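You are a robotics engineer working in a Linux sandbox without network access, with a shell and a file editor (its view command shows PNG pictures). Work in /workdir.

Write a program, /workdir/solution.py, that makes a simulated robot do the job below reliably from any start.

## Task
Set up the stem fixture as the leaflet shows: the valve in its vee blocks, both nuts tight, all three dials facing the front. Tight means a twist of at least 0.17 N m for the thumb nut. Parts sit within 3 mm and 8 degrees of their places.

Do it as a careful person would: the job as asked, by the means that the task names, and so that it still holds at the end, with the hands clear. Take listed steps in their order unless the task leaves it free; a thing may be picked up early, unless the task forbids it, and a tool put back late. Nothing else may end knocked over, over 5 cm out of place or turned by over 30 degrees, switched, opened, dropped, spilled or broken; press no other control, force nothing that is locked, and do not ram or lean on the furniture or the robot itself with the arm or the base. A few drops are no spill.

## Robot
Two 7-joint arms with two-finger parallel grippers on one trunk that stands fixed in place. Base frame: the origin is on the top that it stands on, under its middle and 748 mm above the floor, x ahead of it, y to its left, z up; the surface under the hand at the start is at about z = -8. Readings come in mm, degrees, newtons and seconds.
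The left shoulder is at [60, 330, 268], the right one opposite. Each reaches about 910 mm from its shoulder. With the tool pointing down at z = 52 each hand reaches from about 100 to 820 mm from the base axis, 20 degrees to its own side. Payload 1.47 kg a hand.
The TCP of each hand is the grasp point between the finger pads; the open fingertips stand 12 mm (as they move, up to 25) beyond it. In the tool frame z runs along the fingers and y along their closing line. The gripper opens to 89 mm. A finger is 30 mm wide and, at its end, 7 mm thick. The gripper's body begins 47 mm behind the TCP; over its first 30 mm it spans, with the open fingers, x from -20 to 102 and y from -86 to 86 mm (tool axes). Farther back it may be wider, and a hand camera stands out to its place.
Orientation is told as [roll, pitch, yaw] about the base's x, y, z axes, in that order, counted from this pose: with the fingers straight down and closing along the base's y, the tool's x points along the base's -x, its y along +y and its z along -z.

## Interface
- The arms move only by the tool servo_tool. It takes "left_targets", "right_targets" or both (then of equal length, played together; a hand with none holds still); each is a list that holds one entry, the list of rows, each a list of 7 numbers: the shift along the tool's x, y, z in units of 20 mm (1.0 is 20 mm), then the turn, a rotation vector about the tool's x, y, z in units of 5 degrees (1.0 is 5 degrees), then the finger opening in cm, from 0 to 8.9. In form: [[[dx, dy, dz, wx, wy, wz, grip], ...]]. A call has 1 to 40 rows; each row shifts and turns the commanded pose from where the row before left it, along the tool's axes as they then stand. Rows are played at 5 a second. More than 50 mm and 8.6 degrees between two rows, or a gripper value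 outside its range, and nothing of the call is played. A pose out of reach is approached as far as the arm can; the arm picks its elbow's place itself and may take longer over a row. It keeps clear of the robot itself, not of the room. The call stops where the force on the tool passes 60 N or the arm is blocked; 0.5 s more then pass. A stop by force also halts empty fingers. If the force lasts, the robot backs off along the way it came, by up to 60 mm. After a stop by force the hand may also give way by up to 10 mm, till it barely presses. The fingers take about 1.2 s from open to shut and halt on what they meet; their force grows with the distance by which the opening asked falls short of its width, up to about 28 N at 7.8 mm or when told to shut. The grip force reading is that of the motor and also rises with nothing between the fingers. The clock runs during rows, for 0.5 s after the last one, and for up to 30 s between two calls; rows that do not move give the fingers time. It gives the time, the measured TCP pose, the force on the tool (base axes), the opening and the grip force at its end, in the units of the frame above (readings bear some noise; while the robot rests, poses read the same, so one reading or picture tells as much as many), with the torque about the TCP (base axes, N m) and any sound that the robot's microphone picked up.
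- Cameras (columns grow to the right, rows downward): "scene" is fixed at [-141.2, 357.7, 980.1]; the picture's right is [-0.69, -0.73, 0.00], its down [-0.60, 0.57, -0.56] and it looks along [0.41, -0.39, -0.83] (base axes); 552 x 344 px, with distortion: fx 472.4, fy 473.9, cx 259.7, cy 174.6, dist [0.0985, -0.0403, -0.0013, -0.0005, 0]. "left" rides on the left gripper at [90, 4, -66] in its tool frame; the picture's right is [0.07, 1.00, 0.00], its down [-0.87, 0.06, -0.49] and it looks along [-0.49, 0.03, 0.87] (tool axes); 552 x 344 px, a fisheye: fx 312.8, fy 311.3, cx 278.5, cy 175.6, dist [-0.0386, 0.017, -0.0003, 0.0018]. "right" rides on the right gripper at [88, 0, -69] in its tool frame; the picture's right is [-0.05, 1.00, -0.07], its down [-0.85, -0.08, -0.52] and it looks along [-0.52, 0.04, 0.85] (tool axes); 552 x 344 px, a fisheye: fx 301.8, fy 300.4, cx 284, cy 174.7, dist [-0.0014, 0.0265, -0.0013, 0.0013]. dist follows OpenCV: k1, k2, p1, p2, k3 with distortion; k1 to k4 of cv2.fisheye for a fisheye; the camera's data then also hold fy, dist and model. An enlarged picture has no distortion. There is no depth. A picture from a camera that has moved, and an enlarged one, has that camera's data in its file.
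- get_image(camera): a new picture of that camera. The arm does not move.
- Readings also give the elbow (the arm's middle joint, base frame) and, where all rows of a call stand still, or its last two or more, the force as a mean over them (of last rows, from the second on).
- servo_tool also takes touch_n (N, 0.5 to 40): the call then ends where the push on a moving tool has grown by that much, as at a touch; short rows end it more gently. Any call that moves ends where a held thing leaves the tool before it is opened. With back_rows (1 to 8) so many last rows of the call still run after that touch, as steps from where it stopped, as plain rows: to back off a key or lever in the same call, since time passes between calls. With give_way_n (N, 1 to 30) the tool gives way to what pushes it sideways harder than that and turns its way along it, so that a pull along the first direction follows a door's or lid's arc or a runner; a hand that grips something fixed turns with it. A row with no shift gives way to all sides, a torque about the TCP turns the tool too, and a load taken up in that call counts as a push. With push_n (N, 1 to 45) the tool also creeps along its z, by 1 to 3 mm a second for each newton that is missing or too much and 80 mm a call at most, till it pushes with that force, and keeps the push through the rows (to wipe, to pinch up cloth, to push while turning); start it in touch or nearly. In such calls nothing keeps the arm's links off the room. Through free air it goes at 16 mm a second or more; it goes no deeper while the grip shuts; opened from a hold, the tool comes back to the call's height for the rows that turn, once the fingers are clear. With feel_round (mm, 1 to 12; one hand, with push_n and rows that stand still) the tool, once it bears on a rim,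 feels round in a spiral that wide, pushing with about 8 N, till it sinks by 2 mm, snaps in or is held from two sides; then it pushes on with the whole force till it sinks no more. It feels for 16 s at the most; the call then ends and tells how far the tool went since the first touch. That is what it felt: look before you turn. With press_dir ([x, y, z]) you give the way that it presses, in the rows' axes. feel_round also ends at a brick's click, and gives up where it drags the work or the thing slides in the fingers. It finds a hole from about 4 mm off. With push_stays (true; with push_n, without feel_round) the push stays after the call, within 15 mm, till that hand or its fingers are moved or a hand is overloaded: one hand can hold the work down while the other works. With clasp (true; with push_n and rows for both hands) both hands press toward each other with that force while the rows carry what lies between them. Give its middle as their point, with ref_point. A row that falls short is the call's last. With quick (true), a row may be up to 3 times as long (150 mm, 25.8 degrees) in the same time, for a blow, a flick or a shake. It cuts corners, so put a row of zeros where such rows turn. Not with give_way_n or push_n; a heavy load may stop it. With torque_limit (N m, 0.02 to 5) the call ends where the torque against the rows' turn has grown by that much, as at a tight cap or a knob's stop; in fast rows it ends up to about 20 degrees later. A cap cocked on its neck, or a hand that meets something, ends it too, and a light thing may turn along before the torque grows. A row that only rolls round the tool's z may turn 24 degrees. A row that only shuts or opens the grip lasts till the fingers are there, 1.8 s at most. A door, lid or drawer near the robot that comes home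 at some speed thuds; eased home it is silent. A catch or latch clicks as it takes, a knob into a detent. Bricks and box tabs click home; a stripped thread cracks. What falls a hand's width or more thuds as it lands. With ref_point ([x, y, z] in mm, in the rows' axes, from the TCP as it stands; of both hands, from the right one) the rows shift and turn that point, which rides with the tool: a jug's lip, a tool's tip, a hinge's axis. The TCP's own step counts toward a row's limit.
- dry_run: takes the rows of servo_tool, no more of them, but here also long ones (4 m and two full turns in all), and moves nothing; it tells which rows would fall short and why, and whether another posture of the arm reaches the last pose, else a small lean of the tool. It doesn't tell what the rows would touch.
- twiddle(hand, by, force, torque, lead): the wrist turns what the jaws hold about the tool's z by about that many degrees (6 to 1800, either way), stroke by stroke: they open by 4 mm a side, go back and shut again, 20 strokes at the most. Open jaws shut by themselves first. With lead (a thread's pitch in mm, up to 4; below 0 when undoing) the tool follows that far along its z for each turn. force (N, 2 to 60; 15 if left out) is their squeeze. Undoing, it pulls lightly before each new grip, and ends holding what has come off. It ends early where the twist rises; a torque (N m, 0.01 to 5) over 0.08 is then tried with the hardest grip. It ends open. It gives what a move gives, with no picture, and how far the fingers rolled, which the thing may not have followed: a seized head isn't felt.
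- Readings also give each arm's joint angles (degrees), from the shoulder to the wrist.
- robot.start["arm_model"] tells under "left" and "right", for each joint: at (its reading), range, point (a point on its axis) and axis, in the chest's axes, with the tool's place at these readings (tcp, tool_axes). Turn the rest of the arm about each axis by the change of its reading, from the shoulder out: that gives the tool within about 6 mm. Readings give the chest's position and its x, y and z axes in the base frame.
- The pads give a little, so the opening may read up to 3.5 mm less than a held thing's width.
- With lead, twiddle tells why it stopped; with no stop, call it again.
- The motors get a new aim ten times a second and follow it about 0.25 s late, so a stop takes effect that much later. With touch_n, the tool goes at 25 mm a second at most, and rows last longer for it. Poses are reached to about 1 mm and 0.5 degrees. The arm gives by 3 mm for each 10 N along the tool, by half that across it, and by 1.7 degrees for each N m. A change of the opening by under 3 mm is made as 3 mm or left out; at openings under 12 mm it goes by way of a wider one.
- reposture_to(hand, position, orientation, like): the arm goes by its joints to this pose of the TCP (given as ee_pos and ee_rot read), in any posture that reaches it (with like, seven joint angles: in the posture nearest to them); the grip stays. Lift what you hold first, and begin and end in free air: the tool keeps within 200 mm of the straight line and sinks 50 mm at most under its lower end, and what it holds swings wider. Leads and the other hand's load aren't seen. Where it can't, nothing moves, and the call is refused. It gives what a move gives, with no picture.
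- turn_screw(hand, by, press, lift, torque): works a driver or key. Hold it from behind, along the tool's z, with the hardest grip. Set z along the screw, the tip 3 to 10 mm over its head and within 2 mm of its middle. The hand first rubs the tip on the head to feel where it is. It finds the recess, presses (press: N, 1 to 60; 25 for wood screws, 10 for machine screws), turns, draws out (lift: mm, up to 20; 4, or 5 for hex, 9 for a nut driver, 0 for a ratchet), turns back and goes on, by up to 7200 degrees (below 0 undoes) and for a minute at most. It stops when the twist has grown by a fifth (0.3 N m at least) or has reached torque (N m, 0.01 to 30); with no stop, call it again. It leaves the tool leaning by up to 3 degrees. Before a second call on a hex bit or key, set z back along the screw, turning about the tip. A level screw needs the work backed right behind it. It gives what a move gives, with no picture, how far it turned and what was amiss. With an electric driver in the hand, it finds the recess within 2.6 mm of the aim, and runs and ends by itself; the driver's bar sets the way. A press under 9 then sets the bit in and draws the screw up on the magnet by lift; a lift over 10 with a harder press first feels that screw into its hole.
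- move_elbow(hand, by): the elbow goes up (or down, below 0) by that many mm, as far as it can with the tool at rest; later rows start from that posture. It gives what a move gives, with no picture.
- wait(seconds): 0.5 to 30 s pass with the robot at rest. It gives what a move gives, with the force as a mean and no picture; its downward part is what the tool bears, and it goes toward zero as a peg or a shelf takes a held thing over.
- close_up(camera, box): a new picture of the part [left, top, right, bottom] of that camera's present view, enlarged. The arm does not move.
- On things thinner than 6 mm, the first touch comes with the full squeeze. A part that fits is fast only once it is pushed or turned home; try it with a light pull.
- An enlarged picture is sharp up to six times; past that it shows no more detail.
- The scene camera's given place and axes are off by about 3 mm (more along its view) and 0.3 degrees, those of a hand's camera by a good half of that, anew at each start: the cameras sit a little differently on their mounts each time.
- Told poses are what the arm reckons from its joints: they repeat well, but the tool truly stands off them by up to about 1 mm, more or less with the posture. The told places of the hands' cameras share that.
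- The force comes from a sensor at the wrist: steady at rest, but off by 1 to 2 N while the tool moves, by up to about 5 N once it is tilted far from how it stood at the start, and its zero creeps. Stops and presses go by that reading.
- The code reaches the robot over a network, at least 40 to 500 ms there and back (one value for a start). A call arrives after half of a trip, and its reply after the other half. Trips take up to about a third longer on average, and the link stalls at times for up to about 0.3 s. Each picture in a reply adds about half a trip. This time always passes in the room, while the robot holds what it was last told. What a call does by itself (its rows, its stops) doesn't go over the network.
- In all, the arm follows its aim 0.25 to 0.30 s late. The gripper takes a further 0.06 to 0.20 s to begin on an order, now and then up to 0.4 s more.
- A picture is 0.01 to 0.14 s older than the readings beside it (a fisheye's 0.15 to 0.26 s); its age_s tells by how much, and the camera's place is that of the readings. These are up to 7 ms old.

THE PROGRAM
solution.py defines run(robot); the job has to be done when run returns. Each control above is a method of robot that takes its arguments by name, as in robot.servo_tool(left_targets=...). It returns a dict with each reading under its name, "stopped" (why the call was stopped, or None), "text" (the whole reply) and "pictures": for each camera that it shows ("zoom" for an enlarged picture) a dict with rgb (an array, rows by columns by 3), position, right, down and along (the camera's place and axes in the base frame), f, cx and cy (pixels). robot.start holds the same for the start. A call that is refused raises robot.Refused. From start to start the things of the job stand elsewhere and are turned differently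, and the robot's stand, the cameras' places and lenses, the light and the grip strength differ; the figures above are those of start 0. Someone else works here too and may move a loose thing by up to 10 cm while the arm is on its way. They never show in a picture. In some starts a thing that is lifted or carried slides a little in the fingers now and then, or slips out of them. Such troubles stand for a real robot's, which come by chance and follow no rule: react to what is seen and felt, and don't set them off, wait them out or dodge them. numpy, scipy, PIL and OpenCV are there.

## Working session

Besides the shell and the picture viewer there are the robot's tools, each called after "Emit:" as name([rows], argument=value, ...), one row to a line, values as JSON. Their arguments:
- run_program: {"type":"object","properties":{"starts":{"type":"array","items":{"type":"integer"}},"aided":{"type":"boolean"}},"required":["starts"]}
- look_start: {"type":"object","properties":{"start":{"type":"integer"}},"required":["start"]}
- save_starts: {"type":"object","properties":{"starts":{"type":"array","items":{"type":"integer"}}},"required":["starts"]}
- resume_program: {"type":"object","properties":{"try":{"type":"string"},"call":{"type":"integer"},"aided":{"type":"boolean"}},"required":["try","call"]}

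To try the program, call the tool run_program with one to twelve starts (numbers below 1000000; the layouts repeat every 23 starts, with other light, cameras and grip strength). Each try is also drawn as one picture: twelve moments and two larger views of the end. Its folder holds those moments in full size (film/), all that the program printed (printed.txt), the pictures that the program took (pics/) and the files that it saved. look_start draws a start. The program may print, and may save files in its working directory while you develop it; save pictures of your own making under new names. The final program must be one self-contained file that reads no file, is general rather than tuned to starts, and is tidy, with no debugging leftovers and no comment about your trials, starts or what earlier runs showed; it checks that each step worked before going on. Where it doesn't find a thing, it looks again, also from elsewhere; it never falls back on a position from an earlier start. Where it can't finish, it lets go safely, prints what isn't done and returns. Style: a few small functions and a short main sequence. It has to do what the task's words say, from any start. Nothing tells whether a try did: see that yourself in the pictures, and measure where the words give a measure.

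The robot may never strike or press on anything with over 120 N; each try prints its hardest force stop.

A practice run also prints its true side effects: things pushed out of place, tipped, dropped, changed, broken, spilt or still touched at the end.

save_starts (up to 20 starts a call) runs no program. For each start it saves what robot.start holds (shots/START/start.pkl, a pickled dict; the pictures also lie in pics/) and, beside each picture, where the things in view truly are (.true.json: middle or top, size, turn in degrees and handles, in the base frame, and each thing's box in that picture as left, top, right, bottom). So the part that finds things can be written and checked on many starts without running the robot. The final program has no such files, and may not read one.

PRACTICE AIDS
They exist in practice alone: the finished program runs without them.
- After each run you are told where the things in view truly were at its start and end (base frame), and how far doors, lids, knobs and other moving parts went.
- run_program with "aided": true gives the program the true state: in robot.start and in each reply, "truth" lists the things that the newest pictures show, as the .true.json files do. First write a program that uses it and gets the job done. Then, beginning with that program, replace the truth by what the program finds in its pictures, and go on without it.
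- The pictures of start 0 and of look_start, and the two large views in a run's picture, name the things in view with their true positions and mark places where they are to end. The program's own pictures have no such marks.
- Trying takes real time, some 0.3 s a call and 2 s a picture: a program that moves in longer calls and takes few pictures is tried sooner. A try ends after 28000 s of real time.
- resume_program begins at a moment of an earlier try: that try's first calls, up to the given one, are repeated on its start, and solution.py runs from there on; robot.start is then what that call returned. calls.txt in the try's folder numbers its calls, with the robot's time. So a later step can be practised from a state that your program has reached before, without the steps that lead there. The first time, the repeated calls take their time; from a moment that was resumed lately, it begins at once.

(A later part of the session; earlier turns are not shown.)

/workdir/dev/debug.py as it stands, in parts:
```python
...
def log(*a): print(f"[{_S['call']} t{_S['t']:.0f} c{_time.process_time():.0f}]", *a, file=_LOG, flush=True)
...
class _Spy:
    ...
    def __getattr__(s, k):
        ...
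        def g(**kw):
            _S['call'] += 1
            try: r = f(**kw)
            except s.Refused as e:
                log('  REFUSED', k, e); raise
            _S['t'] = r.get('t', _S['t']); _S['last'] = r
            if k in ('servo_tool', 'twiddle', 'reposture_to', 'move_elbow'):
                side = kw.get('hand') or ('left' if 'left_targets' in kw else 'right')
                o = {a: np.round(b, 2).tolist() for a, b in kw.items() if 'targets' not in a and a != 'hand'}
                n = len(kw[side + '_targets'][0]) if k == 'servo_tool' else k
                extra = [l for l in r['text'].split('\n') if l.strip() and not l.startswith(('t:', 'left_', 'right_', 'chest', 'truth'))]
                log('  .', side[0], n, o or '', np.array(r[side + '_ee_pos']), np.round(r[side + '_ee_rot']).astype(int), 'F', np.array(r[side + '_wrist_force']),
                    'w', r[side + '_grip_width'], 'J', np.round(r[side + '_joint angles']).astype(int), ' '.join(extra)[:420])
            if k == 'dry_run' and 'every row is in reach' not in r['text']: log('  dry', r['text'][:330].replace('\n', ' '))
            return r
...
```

Emit:
run_program(starts=[0,2], aided=true)

```text
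start 0: the program ran to its end; ended at 1030 s after 542 calls; force stops 0; side effects: none; picture: runs/010_start0/film.png
truly, at the start (base frame, mm): vee block middle [266.0, 415.0, 8.0], turned -97.0 degrees; end stop middle [509.0, 274.0, 11.0], turned -79.0 degrees; spacer pillar middle [273.0, 158.0, 17.0], turned -9.0 degrees; vee block middle [318.0, 98.0, 8.0], turned -71.0 degrees; end stop middle [242.0, 42.0, 11.0], turned 67.0 degrees; spacer pillar middle [189.0, 171.0, 17.0], turned 163.0 degrees; gauge bridge middle [443.0, 99.0, -2.0], turned -74.0 degrees; setting valve middle [291.0, -403.0, 20.0], turned -91.0 degrees; gauge bush middle [484.0, -202.0, 1.0], turned -180.0 degrees; dial gauge middle [378.0, -207.0, 6.0], turned -146.0 degrees; gauge bush middle [306.0, -226.0, 1.0], turned -104.0 degrees; dial gauge middle [208.0, -81.0, 1.0], turned 148.0 degrees; gauge bush middle [251.0, -157.0, 1.0], turned -40.0 degrees; dial gauge middle [382.0, -496.0, 8.0], turned -177.0 degrees; thumb nut middle [223.0, 340.0, -1.0], turned -143.0 degrees; thumb nut middle [284.0, 237.0, -1.0], turned 113.0 degrees
truly, at the end (base frame, mm): vee block middle [320.0, -99.0, 27.0], turned 92.0 degrees; end stop middle [316.0, 23.0, 30.0], turned -155.0 degrees; spacer pillar middle [274.0, 157.0, 17.0], turned -5.0 degrees; vee block middle [317.0, -13.0, 27.0], turned -88.0 degrees; end stop middle [321.0, -124.0, 30.0], turned 18.0 degrees; spacer pillar middle [190.0, 172.0, 17.0], turned 164.0 degrees; gauge bridge middle [443.0, 99.0, -2.0], turned -74.0 degrees; setting valve middle [318.0, -51.0, 39.0], turned -159.0 degrees; gauge bush middle [484.0, -202.0, 1.0], turned -180.0 degrees; dial gauge middle [378.0, -207.0,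 6.0], turned -146.0 degrees; gauge bush middle [306.0, -226.0, 1.0], turned -104.0 degrees; dial gauge middle [208.0, -81.0, 1.0], turned 148.0 degrees; gauge bush middle [251.0, -157.0, 1.0], turned -40.0 degrees; dial gauge middle [381.0, -496.0, 8.0], turned -177.0 degrees; thumb nut middle [223.0, 340.0, -1.0], turned -143.0 degrees; thumb nut middle [284.0, 237.0, -1.0], turned 113.0 degrees
Not done: pillar
cpu 57 wall 1002 pics 90 MB 222

start 2: the program ran to its end; ended at 678 s after 407 calls; force stops 0; side effects: none; picture: runs/010_start2/film.png
truly, at the start (base frame, mm): vee block middle [265.0, 102.0, 15.0], turned -81.0 degrees; end stop middle [443.0, -40.0, 17.0], turned 149.0 degrees; spacer pillar middle [353.0, 191.0, 24.0], turned -114.0 degrees; vee block middle [390.0, -44.0, 15.0], turned -34.0 degrees; end stop middle [162.0, 152.0, 17.0], turned 76.0 degrees; spacer pillar middle [133.0, 95.0, 24.0], turned -84.0 degrees; gauge bridge middle [483.0, 351.0, 4.0], turned 124.0 degrees; setting valve middle [233.0, -425.0, 27.0], turned -111.0 degrees; gauge bush middle [473.0, 13.0, 8.0], turned 29.0 degrees; dial gauge middle [442.0, -127.0, 7.0], turned -108.0 degrees; gauge bush middle [466.0, -435.0, 8.0], turned -171.0 degrees; dial gauge middle [450.0, -282.0, 7.0], turned 171.0 degrees; gauge bush middle [339.0, -323.0, 16.0], turned -98.0 degrees; dial gauge middle [394.0, -255.0, 12.0], turned -122.0 degrees; thumb nut middle [234.0, 194.0, 5.0], turned -94.0 degrees; thumb nut middle [454.0, 140.0, 5.0], turned 59.0 degrees
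truly, at the end (base frame, mm): vee block middle [308.0, 107.0, 8.0], turned -93.0 degrees; end stop middle [443.0, -40.0, 17.0], turned 149.0 degrees; spacer pillar middle [353.0, 191.0, 24.0], turned -114.0 degrees; vee block middle [391.0, -47.0, 15.0], turned -34.0 degrees; end stop middle [162.0, 152.0, 17.0], turned 76.0 degrees; spacer pillar middle [133.0, 95.0, 24.0], turned -84.0 degrees; gauge bridge middle [483.0, 351.0, 4.0], turned 124.0 degrees; setting valve middle [233.0, -425.0, 27.0], turned -111.0 degrees; gauge bush middle [473.0, 13.0, 8.0], turned 29.0 degrees; dial gauge middle [442.0, -127.0, 7.0], turned -108.0 degrees; gauge bush middle [466.0, -435.0, 8.0], turned -171.0 degrees; dial gauge middle [450.0, -282.0, 7.0], turned 171.0 degrees; gauge bush middle [339.0, -323.0, 16.0], turned -98.0 degrees; dial gauge middle [394.0, -255.0, 12.0], turned -122.0 degrees; thumb nut middle [234.0, 194.0, 5.0], turned -94.0 degrees; thumb nut middle [454.0, 140.0, 5.0], turned 59.0 degrees
Not done: vee block
cpu 48 wall 646 pics 86 MB 194
```

```bash
cd /workdir && sed -i "s/('t:', 'left_', 'right_', 'chest', 'truth')/('t:', 'left_', 'right_', 'chest', 'truth', 'left joints', 'right joints')/" dev/debug.py; cat > lg.sh <<'E'
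#!/bin/bash
# lg.sh run start from to [width]  : log lines between call numbers
awk -v a=$3 -v b=$4 '{n=substr($1,2)+0; if(n>=a&&n<=b) print}' runs/$(printf %03d $1)_start$2/log.txt | sed -E 's/(left|right) joints allow[^]]*\]//; s/the force on the tool changed by as much as was asked[^.]*\.?/TOUCH/; s/ +/ /g; s/\[ /[/g; s/ cpu 0\.[0-9]//; s/stopped in row ([0-9]+) \((left|right) hand\):/@\1/; s/ t[0-9]+ c[0-9]+\]/]/' | if [ -z "$J" ]; then sed -E 's/ J \[[^]]*\]//'; else cat; fi | cut -c1-${5:-260}
E
chmod +x lg.sh; grep -c MISHAP runs/010_start0/log.txt; ./lg.sh 10 2 0 400 | grep -E "MISHAP|touch_plate|dry" | head -8;  ./lg.sh 10 2 88 150 330 | grep -v small
```

```text
7
[87] dry right hand would fall short: row 3, 4, 5, 6, 7, 8, 9, 10, 11, 12 (row 3: the arm would meet the other arm; short by 10.0 mm and 1.0 degrees; no clear posture reaches the last pose from here)
[88] dry right hand would fall short: row 5, 6, 7, 8, 9, 10, 11, 12, 13, 14 (row 5: the arm would meet the other arm; short by 10.0 mm and 3.0 degrees; no clear posture reaches the last pose from here)
[89] dry right hand would fall short: row 4, 5, 6, 7, 8, 9 (row 4: the arm would meet the other arm; short by 29.0 mm and 2.0 degrees; no clear posture reaches the last pose from here)
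[90] dry right hand would fall short: row 3, 4, 5, 6, 7, 8, 9, 10, 11, 12, 13 (row 3: the arm would meet the other arm; short by 10.0 mm and 2.0 degrees; no clear posture reaches the last pose from here)
[91] dry right hand would fall short: row 3, 4, 5, 6, 7, 8, 9, 10, 11, 12 (row 3: the arm would meet the other arm; short by 21.0 mm and 1.0 degrees; no clear posture reaches the last pose from here)
[92] dry right hand would fall short: row 3, 4, 5, 6, 7, 8, 9, 10, 11, 12 (row 3: the arm would meet the other arm; short by 5.0 mm and 1.0 degrees; another posture of the arm reaches the last pose)
[93] dry right hand would fall short: row 4, 5, 6, 7, 8 (row 4: the arm would meet the other arm; short by 10.0 mm and 2.0 degrees; no clear posture reaches the last pose from here)
[94] dry right hand would fall short: row 9, 10, 11, 12, 13, 14, 15, 16, 17, 18, 19, 20 (row 9: the arm would meet the other arm; short by 5.0 mm and 3.0 degrees; no clear posture reaches the last pose from here)
[88] dry right hand would fall short: row 5, 6, 7, 8, 9, 10, 11, 12, 13, 14 (row 5: the arm would meet the other arm; short by 10.0 mm and 3.0 degrees; no clear posture reaches the last pose from here)
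[89] dry right hand would fall short: row 4, 5, 6, 7, 8, 9 (row 4: the arm would meet the other arm; short by 29.0 mm and 2.0 degrees; no clear posture reaches the last pose from here)
[90] dry right hand would fall short: row 3, 4, 5, 6, 7, 8, 9, 10, 11, 12, 13 (row 3: the arm would meet the other arm; short by 10.0 mm and 2.0 degrees; no clear posture reaches the last pose from here)
[91] dry right hand would fall short: row 3, 4, 5, 6, 7, 8, 9, 10, 11, 12 (row 3: the arm would meet the other arm; short by 21.0 mm and 1.0 degrees; no clear posture reaches the last pose from here)
[92] dry right hand would fall short: row 3, 4, 5, 6, 7, 8, 9, 10, 11, 12 (row 3: the arm would meet the other arm; short by 5.0 mm and 1.0 degrees; another posture of the arm reaches the last pose)
[93] dry right hand would fall short: row 4, 5, 6, 7, 8 (row 4: the arm would meet the other arm; short by 10.0 mm and 2.0 degrees; no clear posture reaches the last pose from here)
[94] dry right hand would fall short: row 9, 10, 11, 12, 13, 14, 15, 16, 17, 18, 19, 20 (row 9: the arm would meet the other arm; short by 5.0 mm and 3.0 degrees; no clear posture reaches the last pose from here)
[94] MISHAP no camera can be brought to look there
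[95] dry right hand would fall short: row 4, 5, 6 (row 4: the arm would meet the other arm; short by 10.0 mm and 1.0 degrees; no clear posture reaches the last pose from here; it does with the tool turned by [3.0, 29.0, 6.0] degrees about the base axes)
[96] dry right hand would fall short: row 9, 10, 11, 12, 13, 14 (row 9: the arm would meet the other arm; short by 6.0 mm and 3.0 degrees; no clear posture reaches the last pose from here)
[98] . r 8 [216.6 240.4 327.7] [-16 16 -105] F [0.5 -0.4 0.3] w 88.9 
[100] pic 32 right [140. 300. -3.3] 240 f 435
[102] . r 17 [488.5 -94.7 334.2] [0 20 -140] F [-0.9 -0.1 -0.3] w 88.9 
[104] pic 33 right [540. -60. -3.3] 240 f 433
[105] pic 34 right [321.3 -175.1 14.7] 72 f 1520
[107] . r 15 [437. -452.7 335.7] [0 20 180] F [-0.7 0. -0.1] w 88.9 
[109] pic 35 right [500. -460. -3.3] 240 f 435
[110] pic 36 right [404.9 -509.7 14.7] 72 f 1552
[112] . r 13 [159.6 -603.9 328.7] [0 0 -170] F [-0.1 0. 0.1] w 88.9 
[113] dry left hand would fall short: row 29, 30 (row 29: the arm would meet the other arm; short by 44.0 mm and 3.0 degrees; no clear posture reaches the last pose from here)
[114] dry left hand would fall short: row 27, 28, 29, 30 (row 27: the arm would meet the other arm; short by 13.0 mm and 1.0 degrees; no clear posture reaches the last pose from here)
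[116] . r 31 [89.5 -156.4 323.1] [-17 20 14] F [0.2 -0.3 -0.1] w 88.9 
[118] pic 37 right [60. -260. -3.3] 240 f 433
[120] . r 21 [176.5 -438.6 328.2] [-16 16 -105] F [0. 0. 0.3] w 88.9 
[122] pic 38 right [100. -380. -3.3] 240 f 436
[124] . r 16 [503. -189.3 336.7] [0 20 -120] F [-0.1 -0.3 -0.3] w 88.9 
[126] pic 39 right [540. -140. -3.3] 240 f 434
[127] pic 40 right [386.7 -325. 14.7] 72 f 1562
[129] . r 8 [522.5 -38.8 335.7] [0 20 -100] F [0.1 0.1 0. ] w 88.9 
[131] pic 41 right [540. 20. -3.3] 240 f 435
[132] pic 42 right [336.1 -17.4 14.7] 72 f 1494
[133] pic 43 right [336.6 -59.1 14.7] 72 f 1487
[134] pic 44 right [310.6 -59.7 14.7] 72 f 1452
[136] . r 11 [489.9 -293.8 336. ] [0 20 -140] F [-0.4 0.2 -0.2] w 88.9 
[138] pic 45 right [540. -260. -3.3] 240 f 435
[139] pic 46 right [399.8 -335. 14.7] 72 f 1592
[141] . r 18 [158.1 -601.7 328.7] [0 0 -170] F [-0.3 -0.1 -0.1] w 88.9 
[142] dry left hand would fall short: row 9 (row 9: joint 3, 7 at its end (1 is at the shoulder); short by 3.0 mm and 1.0 degrees; another posture of the arm reaches the last pose)
[144] . l 40 [93.9 430.5 331.9] [0 20 60] F [0.2 0.1 0.2] w 88.9 
[145] . l 1 [93.8 430.4 331.8] [0 20 60] F [-0.1 -0.2 0.2] w 88.9 
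[147] pic 47 left [60. 380. -3.3] 240 f 429
[149] . l 24 [239.7 320.5 316.2] [-17 22 -86] F [-0.3 0.1 0.3] w 88.9 
```

```bash
cd /workdir && wc -l src/*.py dev/*.py && ./lg.sh 10 0 0 900 | grep -E "MISHAP" | head -20; echo; ./lg.sh 10 2 0 900 | grep -E "MISHAP" | head -20
```

```text
  198 src/a_geom.py
  114 src/b_kit.py
  134 src/c_vision.py
  175 src/d_find.py
  213 src/e_arm.py
   85 src/f_bench.py
  163 src/g_survey.py
   95 src/h_plan.py
  153 src/i_carry.py
   90 src/j_job.py
   53 dev/base0.py
   71 dev/debug.py
   53 dev/util.py
   12 dev/x_nut.py
   10 dev/x_open.py
    8 dev/x_survey.py
   11 dev/x_trace.py
 1638 total
[248] MISHAP the valve does not go home
[324] MISHAP the pillar does not go home
[372] MISHAP the pillar does not go home
[396] MISHAP the plate is not where it was
[442] MISHAP the pillar does not go home
[487] MISHAP the pillar does not go home
[537] MISHAP the pillar does not go home

[94] MISHAP no camera can be brought to look there
[198] MISHAP @8 the held thing left the tool; the commanded pose is now the measured one
[226] MISHAP the plate is not where it was
[255] MISHAP the plate is not where it was
[305] MISHAP the vee block does not go home
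[354] MISHAP the vee block does not go home
[402] MISHAP the vee block does not go home
```

```bash
cd /workdir && cat src/a_geom.py src/b_kit.py
```

```text
"""Sets up the stem fixture: finds the parts with the hand cameras and fits them in the leaflet's order.

Lengths are in mm and angles in degrees; a pose is a 4 x 4 matrix in the base frame.
"""
from contextlib import suppress
from dataclasses import dataclass
from functools import cached_property, lru_cache
from itertools import product

import cv2
import numpy as np
from numpy.lib.stride_tricks import sliding_window_view
from numpy.linalg import inv, norm
from scipy.spatial import ConvexHull
from scipy.spatial.transform import Rotation

# ---------------------------------------------------------------- poses

X, Y, Z = np.eye(3)


def shift(x, y, z):
    pose = np.eye(4)
    pose[:3, 3] = x, y, z
    return pose


def turn(vector):
    pose = np.eye(4)
    pose[:3, :3] = cv2.Rodrigues(np.radians(np.asarray(vector, float)))[0]
    return pose


def nudge(step):
    """The pose that shifts by step[:3] and turns by the rotation vector step[3:6]."""
    return shift(*step[:3]) @ turn(step[3:6])


def moved_to(pose, point):
    return shift(*(point - pose[:3, 3])) @ pose


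def apply(pose, points):
    return np.asarray(points) @ pose[:3, :3].T + pose[:3, 3]


def apply_each(poses, point):
    return poses[:, :3, :3] @ point + poses[:, :3, 3]


def rotation_vector(pose):
    return Rotation.from_matrix(pose[..., :3, :3]).as_rotvec(degrees=True)


def unit(vector):
    return vector / (norm(vector, axis=-1, keepdims=True) + 1e-12)


def angle(a, b):
    return np.degrees(np.arccos(np.clip((unit(a) * unit(b)).sum(-1), -1, 1)))


def bearing(vector):
    return np.degrees(np.arctan2(vector[..., 1], vector[..., 0]))


def distance(a, b):
    return norm(a[:3, 3] - b[:3, 3])


def swing(a, b):
    """The least turn that takes direction a to direction b."""
    return turn(unit(np.cross(a, b)) * angle(a, b))


def spins(count, span=360):
    return np.array([turn(Z * span * k / count) for k in range(count)])


# ---------------------------------------------------------------- shapes

def box(xs, ys, zs):
    return np.array(list(product(xs, ys, zs)), float)


def lathe(profile, pose=np.eye(4), sides=32):
    """Corners of a solid turned about z from (radius, height) pairs."""
    a = np.linspace(0, 2 * np.pi, sides, endpoint=False)
    return apply(pose, np.vstack([np.c_[r * np.cos(a), r * np.sin(a), np.full(sides, h)] for r, h in profile]))


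def surface_samples(hull, pitch):
    """Points spread evenly over a convex hull, each with its outward normal."""
    corners = hull.points[hull.simplices]
    areas = norm(np.cross(corners[:, 1] - corners[:, 0], corners[:, 2] - corners[:, 0]), axis=1) / 2
    random = np.random.default_rng(0)
    faces = random.choice(len(areas), int(5 * hull.area / pitch ** 2) + 1, p=areas / areas.sum())
    points = np.einsum('nk,nkd->nd', random.dirichlet([1, 1, 1], len(faces)), corners[faces])
    kept = np.unique(np.round(points / pitch), axis=0, return_index=True)[1]
    return np.c_[points, hull.equations[faces, :3]][kept]


def edge_samples(a, b, normals, pitch):
    """Rows of (point, tangent, the normals of both faces) along the edge from a to b."""
    count = int(np.ceil(norm(b - a) / pitch))
    return [[a + (b - a) * (k + .5) / count, (b - a) / count, *normals] for k in range(count)]


def hull_edges(hull, pitch):
    samples = []
    for face, others in enumerate(hull.neighbors):
        for corner, other in enumerate(others):
            normals = hull.equations[[face, other], :3]
            if face < other and normals[0] @ normals[1] < .9999:
                samples += edge_samples(*hull.points[np.delete(hull.simplices[face], corner)], normals, pitch)
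    return np.array(samples)


def loop_edges(loop, pitch):
    normal = unit(np.cross(loop[1] - loop[0], loop[2] - loop[1]))
    sides = zip(loop, np.roll(loop, -1, 0))
    return np.array([row for a, b in sides for row in edge_samples(a, b, [normal, normal], pitch)])


class Shape:
    """Convex solids, each of one tone, with marks (rims of holes, labels) as loops on their faces."""

    def __init__(self, solids, marks=(), scale=1.):
        self.tones = [tone for tone, _ in solids]
        self.solids = [corners * scale for _, corners in solids]
        self.corners = np.vstack(self.solids)
        self.middle = (self.corners.min(0) + self.corners.max(0)) / 2
        self.radius = norm(self.corners - self.middle, axis=1).max()
        self.hulls = [ConvexHull(corners) for corners in self.solids]
        self.planes = [np.unique(hull.equations.round(5), axis=0) for hull in self.hulls]
        self.marks = [loop * scale for loop in marks]

    def outside(self, points, but=None):
        """How far points lie outside the solids (a lower bound)."""
        gaps = [(points @ p[:, :3].T + p[:, 3]).max(1) for k, p in enumerate(self.planes) if k != but]
        return np.min(gaps, 0) if gaps else np.ones(len(points))

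    @cached_property
    def edges(self):
        rows = [hull_edges(hull, self.radius / 18) for hull in self.hulls]
        rows = np.vstack([r[self.outside(r[:, 0], but=k) > .05] for k, r in enumerate(rows)])
        creased = angle(rows[:, 2], rows[:, 3]) > 35
        rows = np.vstack([rows] + [loop_edges(loop, self.radius / 18) for loop in self.marks])
        return *rows.transpose(1, 0, 2).copy(), np.r_[creased, np.ones(len(rows) - len(creased), bool)]

    @cached_property
    def patches(self):
        """A few rows of (point, normal, number of the solid) on the outer surface."""
        pitch = np.sqrt(sum(hull.area for hull in self.hulls) / 160)
        rows = [surface_samples(hull, pitch) for hull in self.hulls]
        return np.vstack([np.insert(r, 6, k, 1)[self.outside(r[:, :3], but=k) > .05] for k, r in enumerate(rows)])

    @cached_property
    def skin(self):
        """Points all over the surface, closer together on the small solids."""
        pitches = [np.clip(np.sqrt(hull.area) / 16, 3, 9) for hull in self.hulls]
        return np.vstack([self.corners] + [surface_samples(h, p)[:, :3] for h, p in zip(self.hulls, pitches)])

    def hides(self, points, eye):
        hidden = np.zeros(len(points), bool)
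        for planes in self.planes:
            near = points @ planes[:, :3].T + planes[:, 3] + .2
            far = planes[:, :3] @ eye + planes[:, 3] + .2
            cut = near / (near - far + 1e-9)
            hidden |= np.where(near > far, cut, 0).max(1, initial=0) < np.where(near > far, 1, cut).min(1, initial=1)
        return hidden

    def outline(self, eye):
        """Points and tangents of the edges that an eye sees."""
        points, tangents, left, right, creased = self.edges
        front = [np.einsum('nd,nd->n', eye - points, normals) > 0 for normals in (left, right)]
        drawn = np.flatnonzero((front[0] != front[1]) | (creased & front[0]))
        drawn = drawn[~self.hides(points[drawn], eye)]
        return points[drawn], tangents[drawn]


@dataclass(eq=False)
class Thing:
    name: str
    shape: Shape
    pose: np.ndarray
    fixed: bool = False

    @property
    def middle(self):
        return apply(self.pose, self.shape.middle)


def hidden(thing, points, eye):
    back = inv(thing.pose)
    return thing.shape.hides(apply(back, points), apply(back, eye))


# ---------------------------------------------------------------- the kit, at scale 1
# The plate's x runs to the right and its y to the back as seen from the front, the side with the label.
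# A dial's z runs up its stem and it faces along its -y. The valve's head lies along its z.

PLATE_TOP, PIN_TOP, STOP_PIN_TOP, STUD_TOP = 15.2, 28., 40.9, 95.
STUDS, STOP_PINS, VEE_PINS, GAUGE_HOLES = (-104.9, 104.9), (-79., 67.7), (-42.9, 42.9), (-42.9, 0., 42.9)
BRIDGE_TOP = PLATE_TOP + 49.7 + 11.4
SAME, ON_SIDE, UPSIDE_DOWN, LEANING = np.eye(4), turn(90 * Y), turn(180 * Y), turn(60 * X)


def ring(radius, height, pose=SAME):
    return lathe([(radius, height)], pose)


def pin(x, y, radius, top, chamfer):
    return 'steel', lathe([(radius, PLATE_TOP), (radius, top - chamfer), (radius - chamfer, top)], shift(x, y, 0), 16)


def rod(*profile):
    return 'steel', lathe(profile, sides=16)


def vee_half(side):
    section = (0, -15.8), (19.6, -15.8), (19.6, 15.8), (9.1, 15.8), (0, 6.8)
    return 'blue', np.array([(x, side * y, z) for x in (-9.4, 9.4) for y, z in section])


DRAWINGS = {
    'plate': ([('iron', box([-126.4, 126.4], [-46.7, 46.7], [0, PLATE_TOP]))]
              + [pin(x, 0, 3.7, STUD_TOP, .9) for x in STUDS] + [pin(x, 0, 3.7, STOP_PIN_TOP, .6) for x in STOP_PINS]
              + [pin(x, y, 2.25, PIN_TOP, .6) for x in VEE_PINS for y in (-12.15, 12.15)]
              + [('dark', lathe([(4.8, PLATE_TOP), (4.8, 19.1)], shift(x, y, 0) @ turn(30 * Z), 6))
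                 for x in (-116.7, 116.7) for y in (-36.4, 36.4)],
              [np.array([[-42, -46.7, 2.5], [42, -46.7, 2.5], [42, -46.7, 12], [-42, -46.7, 12]])]),
    'tray': ([('wood', box([-102.5, 102.5], [-106, 106], [0, 7.5])), ('wood', box([-94, 94], [53, 79.7], [7.5, 47]))]
             + [('wood', lathe([(2.8, 7.5), (2.8, 15)], shift(x, -13.5, 0), 12)) for x in (-70.3, 0, 70.3)]
             + [('wood', np.array([(x + dx, -74.2 + side * y, z) for dx in (-5, 5)
                                   for y, z in ((0, 7.5), (13, 7.5), (13, 33), (9.5, 33), (0, 23.5))]))
                for x in (-40, 46) for side in (-1, 1)],
             [ring(4.7, 47, shift(x, 66.2, 0)) for x in (-70.3, 0, 70.3)]),
    'leaflet': ([('paper', np.vstack([apply(LEANING, box([-202, 202], [0, 289], [0])), box([-190, 190], [190], [0])]))], []),
    'leaflet edge': ([('paper', apply(LEANING, box([-200, 200], [0, 40], [-.5, 0]))),
                      ('table', box([-200, 200], [-30, -.6], [-.3, 0]))], []),
    'wall': ([('paper', box([-1200, 1200], [215, 700], [0, 1500]))], []),
    'vee block': ([vee_half(-1), vee_half(1)], [ring(3.9, 15.8, shift(0, y, 0) @ UPSIDE_DOWN) for y in (-12.15, 12.15)]),
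    'end stop': ([('steel', lathe([(9.5, -18.65), (9.5, 17.5), (8.33, 18.65)]))],
                 [ring(9.5, 6.6), ring(5.3, 18.65, UPSIDE_DOWN)]),
    'valve': ([('green', lathe([(3.1, 1.2), (3.1, 10)], sides=16)), rod((3, -63), (3, 1.2)), rod((3, 10), (3, 49)),
               rod((3, 49), (7.3, 56.2)), ('steel', lathe([(7.3, 56.2), (15.8, 61.2), (15.8, 63)]))],
              [ring(3.1, z * side, pose) for z in (1.2, 10) for side, pose in ((1, SAME), (-1, UPSIDE_DOWN))]),
    'pillar': ([('dark', lathe([(8.7, -24.85), (9.2, -24.35), (9.2, 24.35), (8.7, 24.85)]))],
               [ring(5.35, 24.85, pose) for pose in (SAME, UPSIDE_DOWN)]),
    'bridge': ([('red', box([-118.4, 118.4], [-14.8, 14.8], [-5.7, 5.7]))],
               [ring(5.4 if x in STUDS else 7.8, 5.7, shift(x, 0, 0) @ pose)
                for x in STUDS + GAUGE_HOLES for pose in (SAME, UPSIDE_DOWN)]),
    'nut': ([('steel', lathe([(12, -1.9), (11.5, 7.15)])), ('steel', lathe([(7.8, -7.15), (7.8, -1.9)]))],
            [ring(5, 7.15, pose) for pose in (SAME, UPSIDE_DOWN)]),
    'bush': ([('brass', lathe([(10.3, 1.7), (10.3, 9), (9.8, 9.5)])), ('brass', lathe([(6.3, -9.5), (6.4, 1.7)]))],
             [ring(5.4, 9.5), ring(4.3, 9.5, UPSIDE_DOWN)]),
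    'dial': ([('dark', lathe([(17.7, -8.9), (17.7, 5.2)], turn(90 * X))),
              ('paper', lathe([(19, 5.2), (19, 7.9), (18, 8.9)], turn(90 * X))),
              rod((2.5, 17), (2.5, 25.2)), rod((6.4, -17.6), (6.4, -22.2)),
              rod((3.8, -22.2), (3.8, -43), (1.7, -46)), rod((1.7, -46), (1.7, -57.5), (.8, -60))],
             [ring(1.9, 8.9, turn(90 * X))]),
}
COUNTS = {'vee block': 2, 'end stop': 2, 'valve': 1, 'pillar': 2, 'bridge': 1, 'nut': 2, 'bush': 3, 'dial': 3}
ROUND, SUPPORTS = ('end stop', 'valve', 'pillar', 'nut', 'bush'), ('plate', 'tray')

# The ways in which a part can lie, from the handiest to the least handy.
RESTS = {
    'vee block': [SAME, ON_SIDE, turn(90 * X), UPSIDE_DOWN],
    'end stop': [SAME, ON_SIDE, UPSIDE_DOWN],
    'valve': [turn(84 * Y), ON_SIDE, UPSIDE_DOWN],
    'pillar': [SAME, ON_SIDE],
    'bridge': [SAME, turn(90 * X)],
    'nut': [SAME, ON_SIDE, UPSIDE_DOWN, turn(52 * Y)],
    'bush': [SAME, ON_SIDE, UPSIDE_DOWN, turn(71 * Y)],
    'dial': [turn(75 * Y), turn(75 * Y) @ turn(180 * Z), turn(-90 * X), turn(90 * X)],
}

# Where a part can be gripped: the middle between the pads (x, z), the closing line's turn from y, the width,
# the half sizes of the patch that a pad can touch (across and along z), and the cost of choosing that grip.
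GRIPS = {
    'vee block': [(0, 0, 90, 18.8, 15, 15, 0), (0, 0, 0, 39.2, 9, 15, .1)],
    'end stop': [(0, 0, 0, 18.9, 0, 18, 0)],
    'valve': [(0, z, 0, 6, 0, 13, abs(z - 6) / 40) for z in (-6, 6, 16, 28)],
    'pillar': [(0, 0, 0, 18.4, 0, 24, 0)],
    'bridge': [(x, 0, 0, 29.6, 15, 5.5, abs(x) / 30) for x in (-44, -22, 0, 22, 44)],
    'nut': [(0, 2.6, 0, 23.6, 0, 4.5, 0)],
    'bush': [(0, 5.5, 0, 20.4, 0, 3.8, 0), (0, -3.9, 0, 12.7, 0, 5.5, .3)],
    'dial': [(0, 0, 0, 17.8, 11, 15, 0), (0, 0, 90, 37.5, 8.8, 0, .2)],
}


@lru_cache
def shape_of(name, scale):
    return Shape(*DRAWINGS[name], scale)


def symmetries(name):
    """The turns that leave a part looking the same."""
    turns = spins(24 if name in ROUND else 1 if name == 'dial' else 2)
    return np.vstack([turns, turns @ UPSIDE_DOWN]) if name in ('pillar', 'bridge') else turns


def resting_turns(name, handy):
    """The orientations in which to look for a part: the usual ones or the others."""
    rests = RESTS[name][:1] if handy else RESTS[name][1:]
    if name == 'dial':
        rests = RESTS[name] if handy else [SAME] + [turn(lean * Y) @ spin for lean in (70, 100) for spin in spins(8)]
    count, span = (15, 180) if name in ('vee block', 'pillar') else (30, 360)
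    return [spin @ rest for rest in rests for spin in spins(1 if name in ROUND and abs(rest[2, 2]) > .99 else count, span)]
```

```bash
cd /workdir && cat src/c_vision.py src/d_find.py
```

```text
# ---------------------------------------------------------------- pictures

FAINT_EDGE = .02


class View:
    """A picture without distortion, its camera's pose, and the things that may hide others in it.

    The picture's fourth channel is 0 where nothing can be seen, 2 where all is accounted for, and else 1.
    """

    def __init__(self, image, pose, focal, centre, screens=(), side=None):
        self.image, self.pose, self.focal, self.centre = image, pose, focal, np.array(centre)
        self.screens, self.side = list(screens), side
        self.eye = pose[:3, 3]

    def project(self, points):
        local = (points - self.eye) @ self.pose[:3, :3]
        return self.centre + self.focal * local[..., :2] / np.maximum(local[..., 2:], 1)

    def ray(self, pixel):
        return unit(self.pose[:3, :3] @ np.r_[(pixel - self.centre) / self.focal, 1])

    def at_height(self, pixel, height):
        ray = self.ray(pixel)
        return self.eye + ray * (height - self.eye[2]) / min(ray[2], -.05)

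    def shows(self, points, border=3):
        pixels = self.project(points)
        shown = ((pixels > border) & (pixels < np.array(self.image.shape[1::-1]) - 1 - border)).all(1)
        shown &= sample(self.image, pixels)[:, 3] > .99
        for screen in self.screens:
            shown &= ~hidden(screen, points, self.eye)
        return shown

    def crop(self, point, radius, size, level=False):
        """The picture of a ball, size pixels across, if the camera were aimed at it or (level) straight down."""
        pose = moved_to(swing(self.pose[:3, 2], -Z if level else point - self.eye) @ self.pose, self.eye)
        local = apply(inv(pose), point)
        focal, centre = size / 2 * local[2] / radius, (size - 1) / 2 - size / 2 * local[:2] / radius
        old, new = (np.array([[f, 0, c[0]], [0, f, c[1]], [0, 0, 1]])
                    for f, c in ((self.focal, self.centre), (focal, centre)))
        warp = new @ pose[:3, :3].T @ self.pose[:3, :3] @ inv(old)
        smooth = cv2.GaussianBlur(self.image, (0, 0), max(.3, .45 * self.focal / focal))
        return View(cv2.warpPerspective(smooth, warp, (size, size)), pose, focal, centre, self.screens, self.side)

    def without(self, things, margin):
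        """This view with the things, or just the edges of those that others can lie on, marked as accounted for."""
        solids = [apply(t.pose, solid) for t in things if t.name not in (*SUPPORTS, 'wall') for solid in t.shape.solids]
        known, image = covered(self, solids, self.image.shape[:2], margin), self.image.copy()
        for thing in [t for t in things if t.name in SUPPORTS]:
            _, pixels, normals, lengths = drawing(thing.shape, thing.pose, self)
            along, per_mm = normals[:, ::-1] * [.5, -.5] * lengths[:, None], self.focal / norm(thing.middle - self.eye)
            strokes = list(np.int32(np.stack([pixels - along, pixels + along], 1)))
            cv2.polylines(known, strokes, False, 1, int(2 * margin * per_mm) + 1)
        image[..., 3] *= 1 + known
        return View(image, self.pose, self.focal, self.centre, self.screens, self.side)

    def halved(self):
        return View(cv2.pyrDown(self.image), self.pose, self.focal / 2, self.centre / 2, self.screens, self.side)

    @cached_property
    def slopes(self):
        """Edge strength as a vector at twice the angle of the edge's normal."""
        logs = cv2.GaussianBlur(np.log(self.image[..., :3] + .15), (0, 0), .6)
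        dx, dy = (cv2.Scharr(logs, -1, *d) / 32 for d in ((1, 0), (0, 1)))
        field = np.dstack([(dx * dx - dy * dy).mean(2), 2 * (dx * dy).mean(2)])
        field *= cv2.dilate(abs(self.image[..., 3] - 1), np.ones((5, 5)))[..., None] < .02
        return field / np.sqrt(norm(field, axis=2, keepdims=True) + 1e-12)


def sample(image, pixels):
    flat = np.float32(pixels).reshape(len(pixels), -1, 2) if len(pixels) else np.zeros((1, 1, 2), np.float32)
    values = cv2.remap(image, flat, None, cv2.INTER_LINEAR)
    return values[:len(pixels)].reshape(pixels.shape[:-1] + image.shape[2:])


def covered(view, solids, size, margin):
    """The pixels that convex solids cover, widened by a margin in mm."""
    mask = np.zeros(size, np.uint8)
    for corners in solids:
        outline = cv2.convexHull(np.clip(view.project(corners), -3e4, 3e4).astype(np.int32))
        cv2.fillConvexPoly(mask, outline, 1)
        cv2.polylines(mask, [outline], True, 1, int(2 * margin * view.focal / norm(corners.mean(0) - view.eye)) + 1)
    return mask


def drawing(shape, pose, view):
    """Where a shape's edges fall in a view: (own points, pixels, unit normals, lengths in pixels)."""
    points, tangents = shape.outline(apply(inv(pose), view.eye))
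    shown = view.shows(apply(pose, points))
    points, tangents = points[shown], tangents[shown]
    pixels = view.project(apply(pose, points))
    along = view.project(apply(pose, points + tangents)) - pixels
    return points, pixels, unit(along)[:, ::-1] * [1, -1], norm(along, axis=1)


def doubled(normals):
    return np.c_[normals[:, 0] ** 2 - normals[:, 1] ** 2, 2 * normals.prod(1)]


def nearest_edges(view, pixels, normals, reach):
    """For each drawn point: the offset along its normal to a like edge in the picture, and its clearness."""
    steps = np.arange(-reach - 1, reach + 2.)
    slopes = sample(view.slopes, pixels[:, None] + steps[:, None] * normals[:, None])
    strength = np.maximum(np.einsum('nkd,nd->nk', slopes, doubled(normals)), 0)
    before, here, after = strength[:, :-2], strength[:, 1:-1], strength[:, 2:]
    clear = here ** 2 / (here ** 2 + FAINT_EDGE ** 2) * (here / (norm(slopes[:, 1:-1], axis=2) + 1e-9)) ** 3
    clear *= (here >= before) & (here >= after)
    offsets = steps[1:-1] + np.clip((after - before) / (4 * here - 2 * before - 2 * after + 1e-9), -.5, .5)
    best = np.arange(len(pixels)), (clear * here ** .25 * np.exp(-(offsets / reach) ** 2)).argmax(1)
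    return offsets[best], clear[best]


def adjust(shape, pose_in, spreads, views, reaches):
    """Finds the numbers x (about 0, with these spreads) that lay the edges of pose_in(x, view) on the views."""
    x, spreads = np.zeros(len(spreads)), np.array(spreads, float)
    for reach in reaches:
        rows, gaps, weights = [], [], []
        for view in views:
            points, pixels, normals, lengths = drawing(shape, pose_in(x * spreads, view), view)
            offsets, clear = nearest_edges(view, pixels, normals, reach)
            varied = [view.project(apply(pose_in((x + d) * spreads, view), points)) for d in .01 * np.eye(len(x))]
            rows.append(((varied - pixels) * normals).sum(2).T / .01)
            gaps.append(offsets)
            weights.append(clear * np.minimum(lengths, 4) / (2 * reach ** 2))
        rows, gaps, weights, step = np.vstack(rows), np.hstack(gaps), np.hstack(weights), 0 * x
        for softness in (1, .5, .3, .3):
            weighted = rows.T * weights / (1 + ((gaps - rows @ step) / (softness * reach)) ** 2) ** 2
            step = np.linalg.solve(weighted @ rows + np.eye(len(x)), weighted @ gaps - x)
        x = x + step
    return x * spreads


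# ---------------------------------------------------------------- finding things in a picture

# Each tone: the least and the most by which it is redder, bluer and lighter than the table (as logarithms),
# and the change of hue over which the likeness fades.
TONES = {
    'table': ((-.04, -.04, -1), (.04, .04, .3), .08), 'paper': ((.1, .04, -.2), (.35, .25, .9), .08),
    'iron': ((.07, .08, -1.1), (.3, .3, -.1), .1), 'steel': ((.06, .04, -.5), (.35, .28, 1.2), .18),
    'dark': ((-.08, -.08, -3), (.3, .28, -.7), .2), 'blue': ((-1.2, .38, -1.6), (-.08, 1.1, .6), .2),
    'red': ((.85, -.4, -1.4), (2.2, .7, .4), .25), 'green': ((-1.5, -.9, -1), (-.3, 0, .5), .2),
    'brass': ((.12, -1.8, -1.4), (.7, -.42, .7), .25), 'wood': ((.3, -.45, -.8), (.85, -.12, .4), .13),
}
ON_LEVEL, LYING, FREE = (8, 8, .3, .01, .01, 8), (8, 8, 4, .01, .01, 8), (8, 8, 8, 10, 10, 10)


def ramp(value, zero, one):
    return np.clip((value - zero) / (one - zero), 0, 1)


def tone_likeness(colours, tones=TONES):
    """How well colours, given as multiples of the table's colour, suit each of the tones."""
    traits = np.log(colours[..., :3] + .04) @ np.float32([[1, 0, 1 / 3], [-1, -1, 1 / 3], [0, 1, 1 / 3]])
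    gaps = [norm((traits - np.clip(traits, low, high)) / [fade, fade, .4], axis=-1)
            for low, high, fade in map(TONES.get, tones)]
    return np.float32(1 - np.stack(gaps, -1).clip(0, 1)) * colours[..., 3:].clip(0, 1)


def surface_tones(shape, pose, view):
    """Pixels on the surface that a view sees of a shape, their tones' numbers and their weights."""
    eye = apply(inv(pose), view.eye)
    points, normals, solids = np.split(shape.patches, [3, 6], 1)
    facing = (unit(eye - points) * normals).sum(1)
    seen = np.flatnonzero(facing > .2)
    seen = seen[~shape.hides(points[seen], eye) & view.shows(apply(pose, points[seen]))]
    tones = np.array([list(TONES).index(tone) for tone in shape.tones])[solids[seen, 0].astype(int)]
    return view.project(apply(pose, points[seen])), tones, facing[seen] / (facing[seen].sum() + 1)


def match(shape, pose, views):
    """From 0 to 1: how well the edges and colours in the views agree with a shape at this pose."""
    agreeing, expected, shown = 0, 15, max(view.shows(apply(pose, shape.patches[::3, :3])).mean() for view in views)
    for view in views:
        spots, tones, weights = surface_tones(shape, pose, view)
        likeness = tone_likeness(sample(view.image, spots))[np.arange(len(tones)), tones] @ weights
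        _, pixels, normals, lengths = drawing(shape, pose, view)
        offsets, clear = nearest_edges(view, pixels, normals, 2)
        agreeing += (clear * np.exp(-(offsets / 1.5) ** 2)) @ lengths * min(1, .15 + 1.2 * likeness)
        expected += lengths.sum()
    return agreeing / expected * ramp(shown, .1, .55)


def framed(views, shape, pose, size=180):
    """The views cut down to a shape, no finer than they are sharp."""
    middle, radius = apply(pose, shape.middle), 1.2 * shape.radius + 4
    return [v.crop(middle, radius, int(min(size, 2.6 * radius * v.focal / norm(middle - v.eye)))) for v in views]


def slide(shape, poses, view, slack):
    """Slides each pose across a view by up to slack; gives (score, pose) at its best place, the best first."""
    cell = max(.7, shape.radius / 30)
    steps = int(slack / cell) + 1
    size = 2 * (int(1.5 * shape.radius / cell) + steps + 3)
    view = view.crop(apply(poses[0], shape.middle), size * cell / 2, size, level=True)
    view.screens = []
    strength = norm(view.slopes, axis=2, keepdims=True)
    directions = np.exp(2j * np.pi * np.arange(12) / 12)
    alike = np.maximum(unit(view.slopes) @ np.float32([directions.real, directions.imag]), 0)
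    edges = cv2.dilate(alike ** 2 * strength ** 2 / (strength ** 2 + 4 * FAINT_EDGE ** 2), np.ones((3, 3)))
    maps = np.ascontiguousarray(np.dstack([cv2.blur(edges, (3, 3)), tone_likeness(view.image)]).transpose(2, 1, 0))
    windows = sliding_window_view(maps, (2 * steps + 1,) * 2, axis=(1, 2))
    found = []
    for pose in poses:
        _, pixels, normals, lengths = drawing(shape, pose, view)
        spots, tones, weights = surface_tones(shape, pose, view)
        layers = np.r_[np.round(bearing(normals) / 15).astype(int) % 12, tones + 12]
        u, v = np.clip(np.round(np.vstack([pixels, spots])).astype(int) - steps, 0, windows.shape[1] - 1).T
        scores = np.tensordot(np.float32(np.r_[lengths / (lengths.sum() + 20), .6 * weights]), windows[layers, u, v], 1)
        middle = apply(pose, shape.middle)
        pixel = view.project(middle) + np.unravel_index(scores.argmax(), scores.shape) - steps
        found.append((scores.max() / 1.6, shift(*(view.at_height(pixel, middle[2]) - middle)) @ pose))
    return sorted(found, key=lambda pair: -pair[0])


def refine(shape, pose, views, spreads, axes=SAME):
    """Fits a pose to the views, within spreads along and about the given axes; gives (match, pose)."""
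    for size, reaches in ((90, (4, 3, 2)), (200 if shape.radius < 40 else 330, (4, 3, 2, 2))):
        pivot, cuts = moved_to(axes, apply(pose, shape.middle)), framed(views, shape, pose, size)
        local = inv(pivot) @ pose
        pose = pivot @ nudge(adjust(shape, lambda x, _: pivot @ nudge(x) @ local, spreads, cuts, reaches)) @ local
    return match(shape, pose, cuts), pose


def track(shape, pose, views, spreads, slack):
    """Finds a thing again that may be off its pose by about slack; gives (match, pose)."""
    starts = pose, slide(shape, [pose], views[-1], slack)[0][1]
    return best_of(refine(shape, start, views, spreads) for start in starts)


def laid(shape, orientation, point):
    """The pose of a shape that has this orientation and rests on a level face at a point."""
    corners, middle = apply(orientation, shape.corners), apply(orientation, shape.middle)
    return shift(*(point - [middle[0], middle[1], corners[:, 2].min()])) @ orientation


def peaks(image, spacing, least):
    """Pixels of an image's local maxima, the highest first."""
    v, u = np.nonzero((image >= cv2.dilate(image, np.ones((spacing, spacing)))) & (image > least))
    return np.c_[u, v][np.argsort(-image[v, u])].astype(float)


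def tone_spots(shape, view, floor):
    """The spots of the table over which the tone of a shape's first solid gathers."""
    spread = np.sqrt(shape.hulls[0].area) / 8 * view.focal / (view.eye[2] - floor)
    near, far = (cv2.GaussianBlur(tone_likeness(view.image, shape.tones[:1]), (0, 0), k * spread) for k in (1, 3))
    return [view.at_height(pixel, floor + 10) - 10 * Z for pixel in peaks(near - far, int(5 * spread) + 3, .17)[:4]]


def busy_spots(view, floor):
    """The points, well inside a view, about which edges that no shadow explains run in many directions."""
    per_mm, image = view.focal / (view.eye[2] - floor), view.image.copy()
    image[..., :3] = cv2.GaussianBlur(image[..., :3], (0, 0), 1)
    slopes = View(image, view.pose, view.focal, view.centre).slopes
    foreign = cv2.dilate(1 - tone_likeness(image, ['table', 'wood', 'iron']).max(2), np.ones((5, 5)))
    weight = (ramp(norm(slopes, axis=2), .012, .04) * ramp(foreign, .1, .5))[..., None]
    field = cv2.GaussianBlur(np.dstack([unit(slopes) * weight, weight]), (0, 0), 6 * per_mm)
    pixels = peaks(field[..., 2] - norm(field[..., :2], axis=2), int(20 * per_mm), .05)
    points = [view.at_height(pixel, floor + 18) for pixel in pixels]
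    return [point for point in points if view.shows(point + ring(12, 0)).mean() > .7 and in_open(view, [point])[0]]


def in_open(view, points):
    """Whether points lie well away from a view's border and from the fingers."""
    seen = np.pad(np.uint8(view.image[1:-1, 1:-1, 3] > 0), 1)
    room = sample(cv2.distanceTransform(seen, cv2.DIST_L2, 3), view.project(np.array(points)))
    return room * norm(points - view.eye, axis=1) / view.focal > 35


def find_large(shape, points, views, turns=spins(60), slack=70, spreads=LYING):
    """The best (match, pose) of a large thing that lies near one of the points."""
    found = []
    for point, view in product(points, views):
        if view.shows(np.array([point]))[0]:
            found += slide(shape, [laid(shape, orientation, point) for orientation in turns], view, slack)[:3]
    found.sort(key=lambda pair: -pair[0])
    return best_of(refine(shape, pose, views, spreads) for _, pose in found[:6])


def find_small(name, shape, point, view, handy):
    """The best (match, pose) of a small part that lies near a point."""
    near = view.crop(point + 10 * Z, 28, 40).image
    if name != 'dial' and tone_likeness(near, shape.tones[:1]).mean() < .025:
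        return 0, None
    poses = [laid(shape, orientation, point) for orientation in resting_turns(name, handy)]
    found = slide(shape, [moved_to(pose, np.r_[point[:2], pose[2, 3]]) for pose in poses], view, 22)
    return best_of(refine(shape, pose, [view], freedom(name, pose)) for score, pose in found[:4] if score > .25)


def freedom(name, pose):
    """How far a part's pose may be from a guess: a part that stands on a face can only shift and spin."""
    return ON_LEVEL if abs(pose[2, 2]) > .9999 and name != 'dial' else FREE


def leaflet_ends(pose, views):
    """Where the paper ends to the left and to the right along a leaflet's lower edge."""
    xs = np.arange(-290., 291, 2)
    points = apply(pose @ LEANING, box(xs, [6, 12, 18], [0]))
    votes = sum(view.shows(points) * (tone_likeness(sample(view.image, view.project(points)), ['paper'])[:, 0] - .3)
                for view in views)
    total = np.cumsum(votes.reshape(-1, 3).mean(1) + .02)
    return xs[total[:80].argmin()], xs[-80:][total[-80:].argmax()]


def best_of(found):
    return max(found, key=lambda entry: entry[0], default=(0, None))
```

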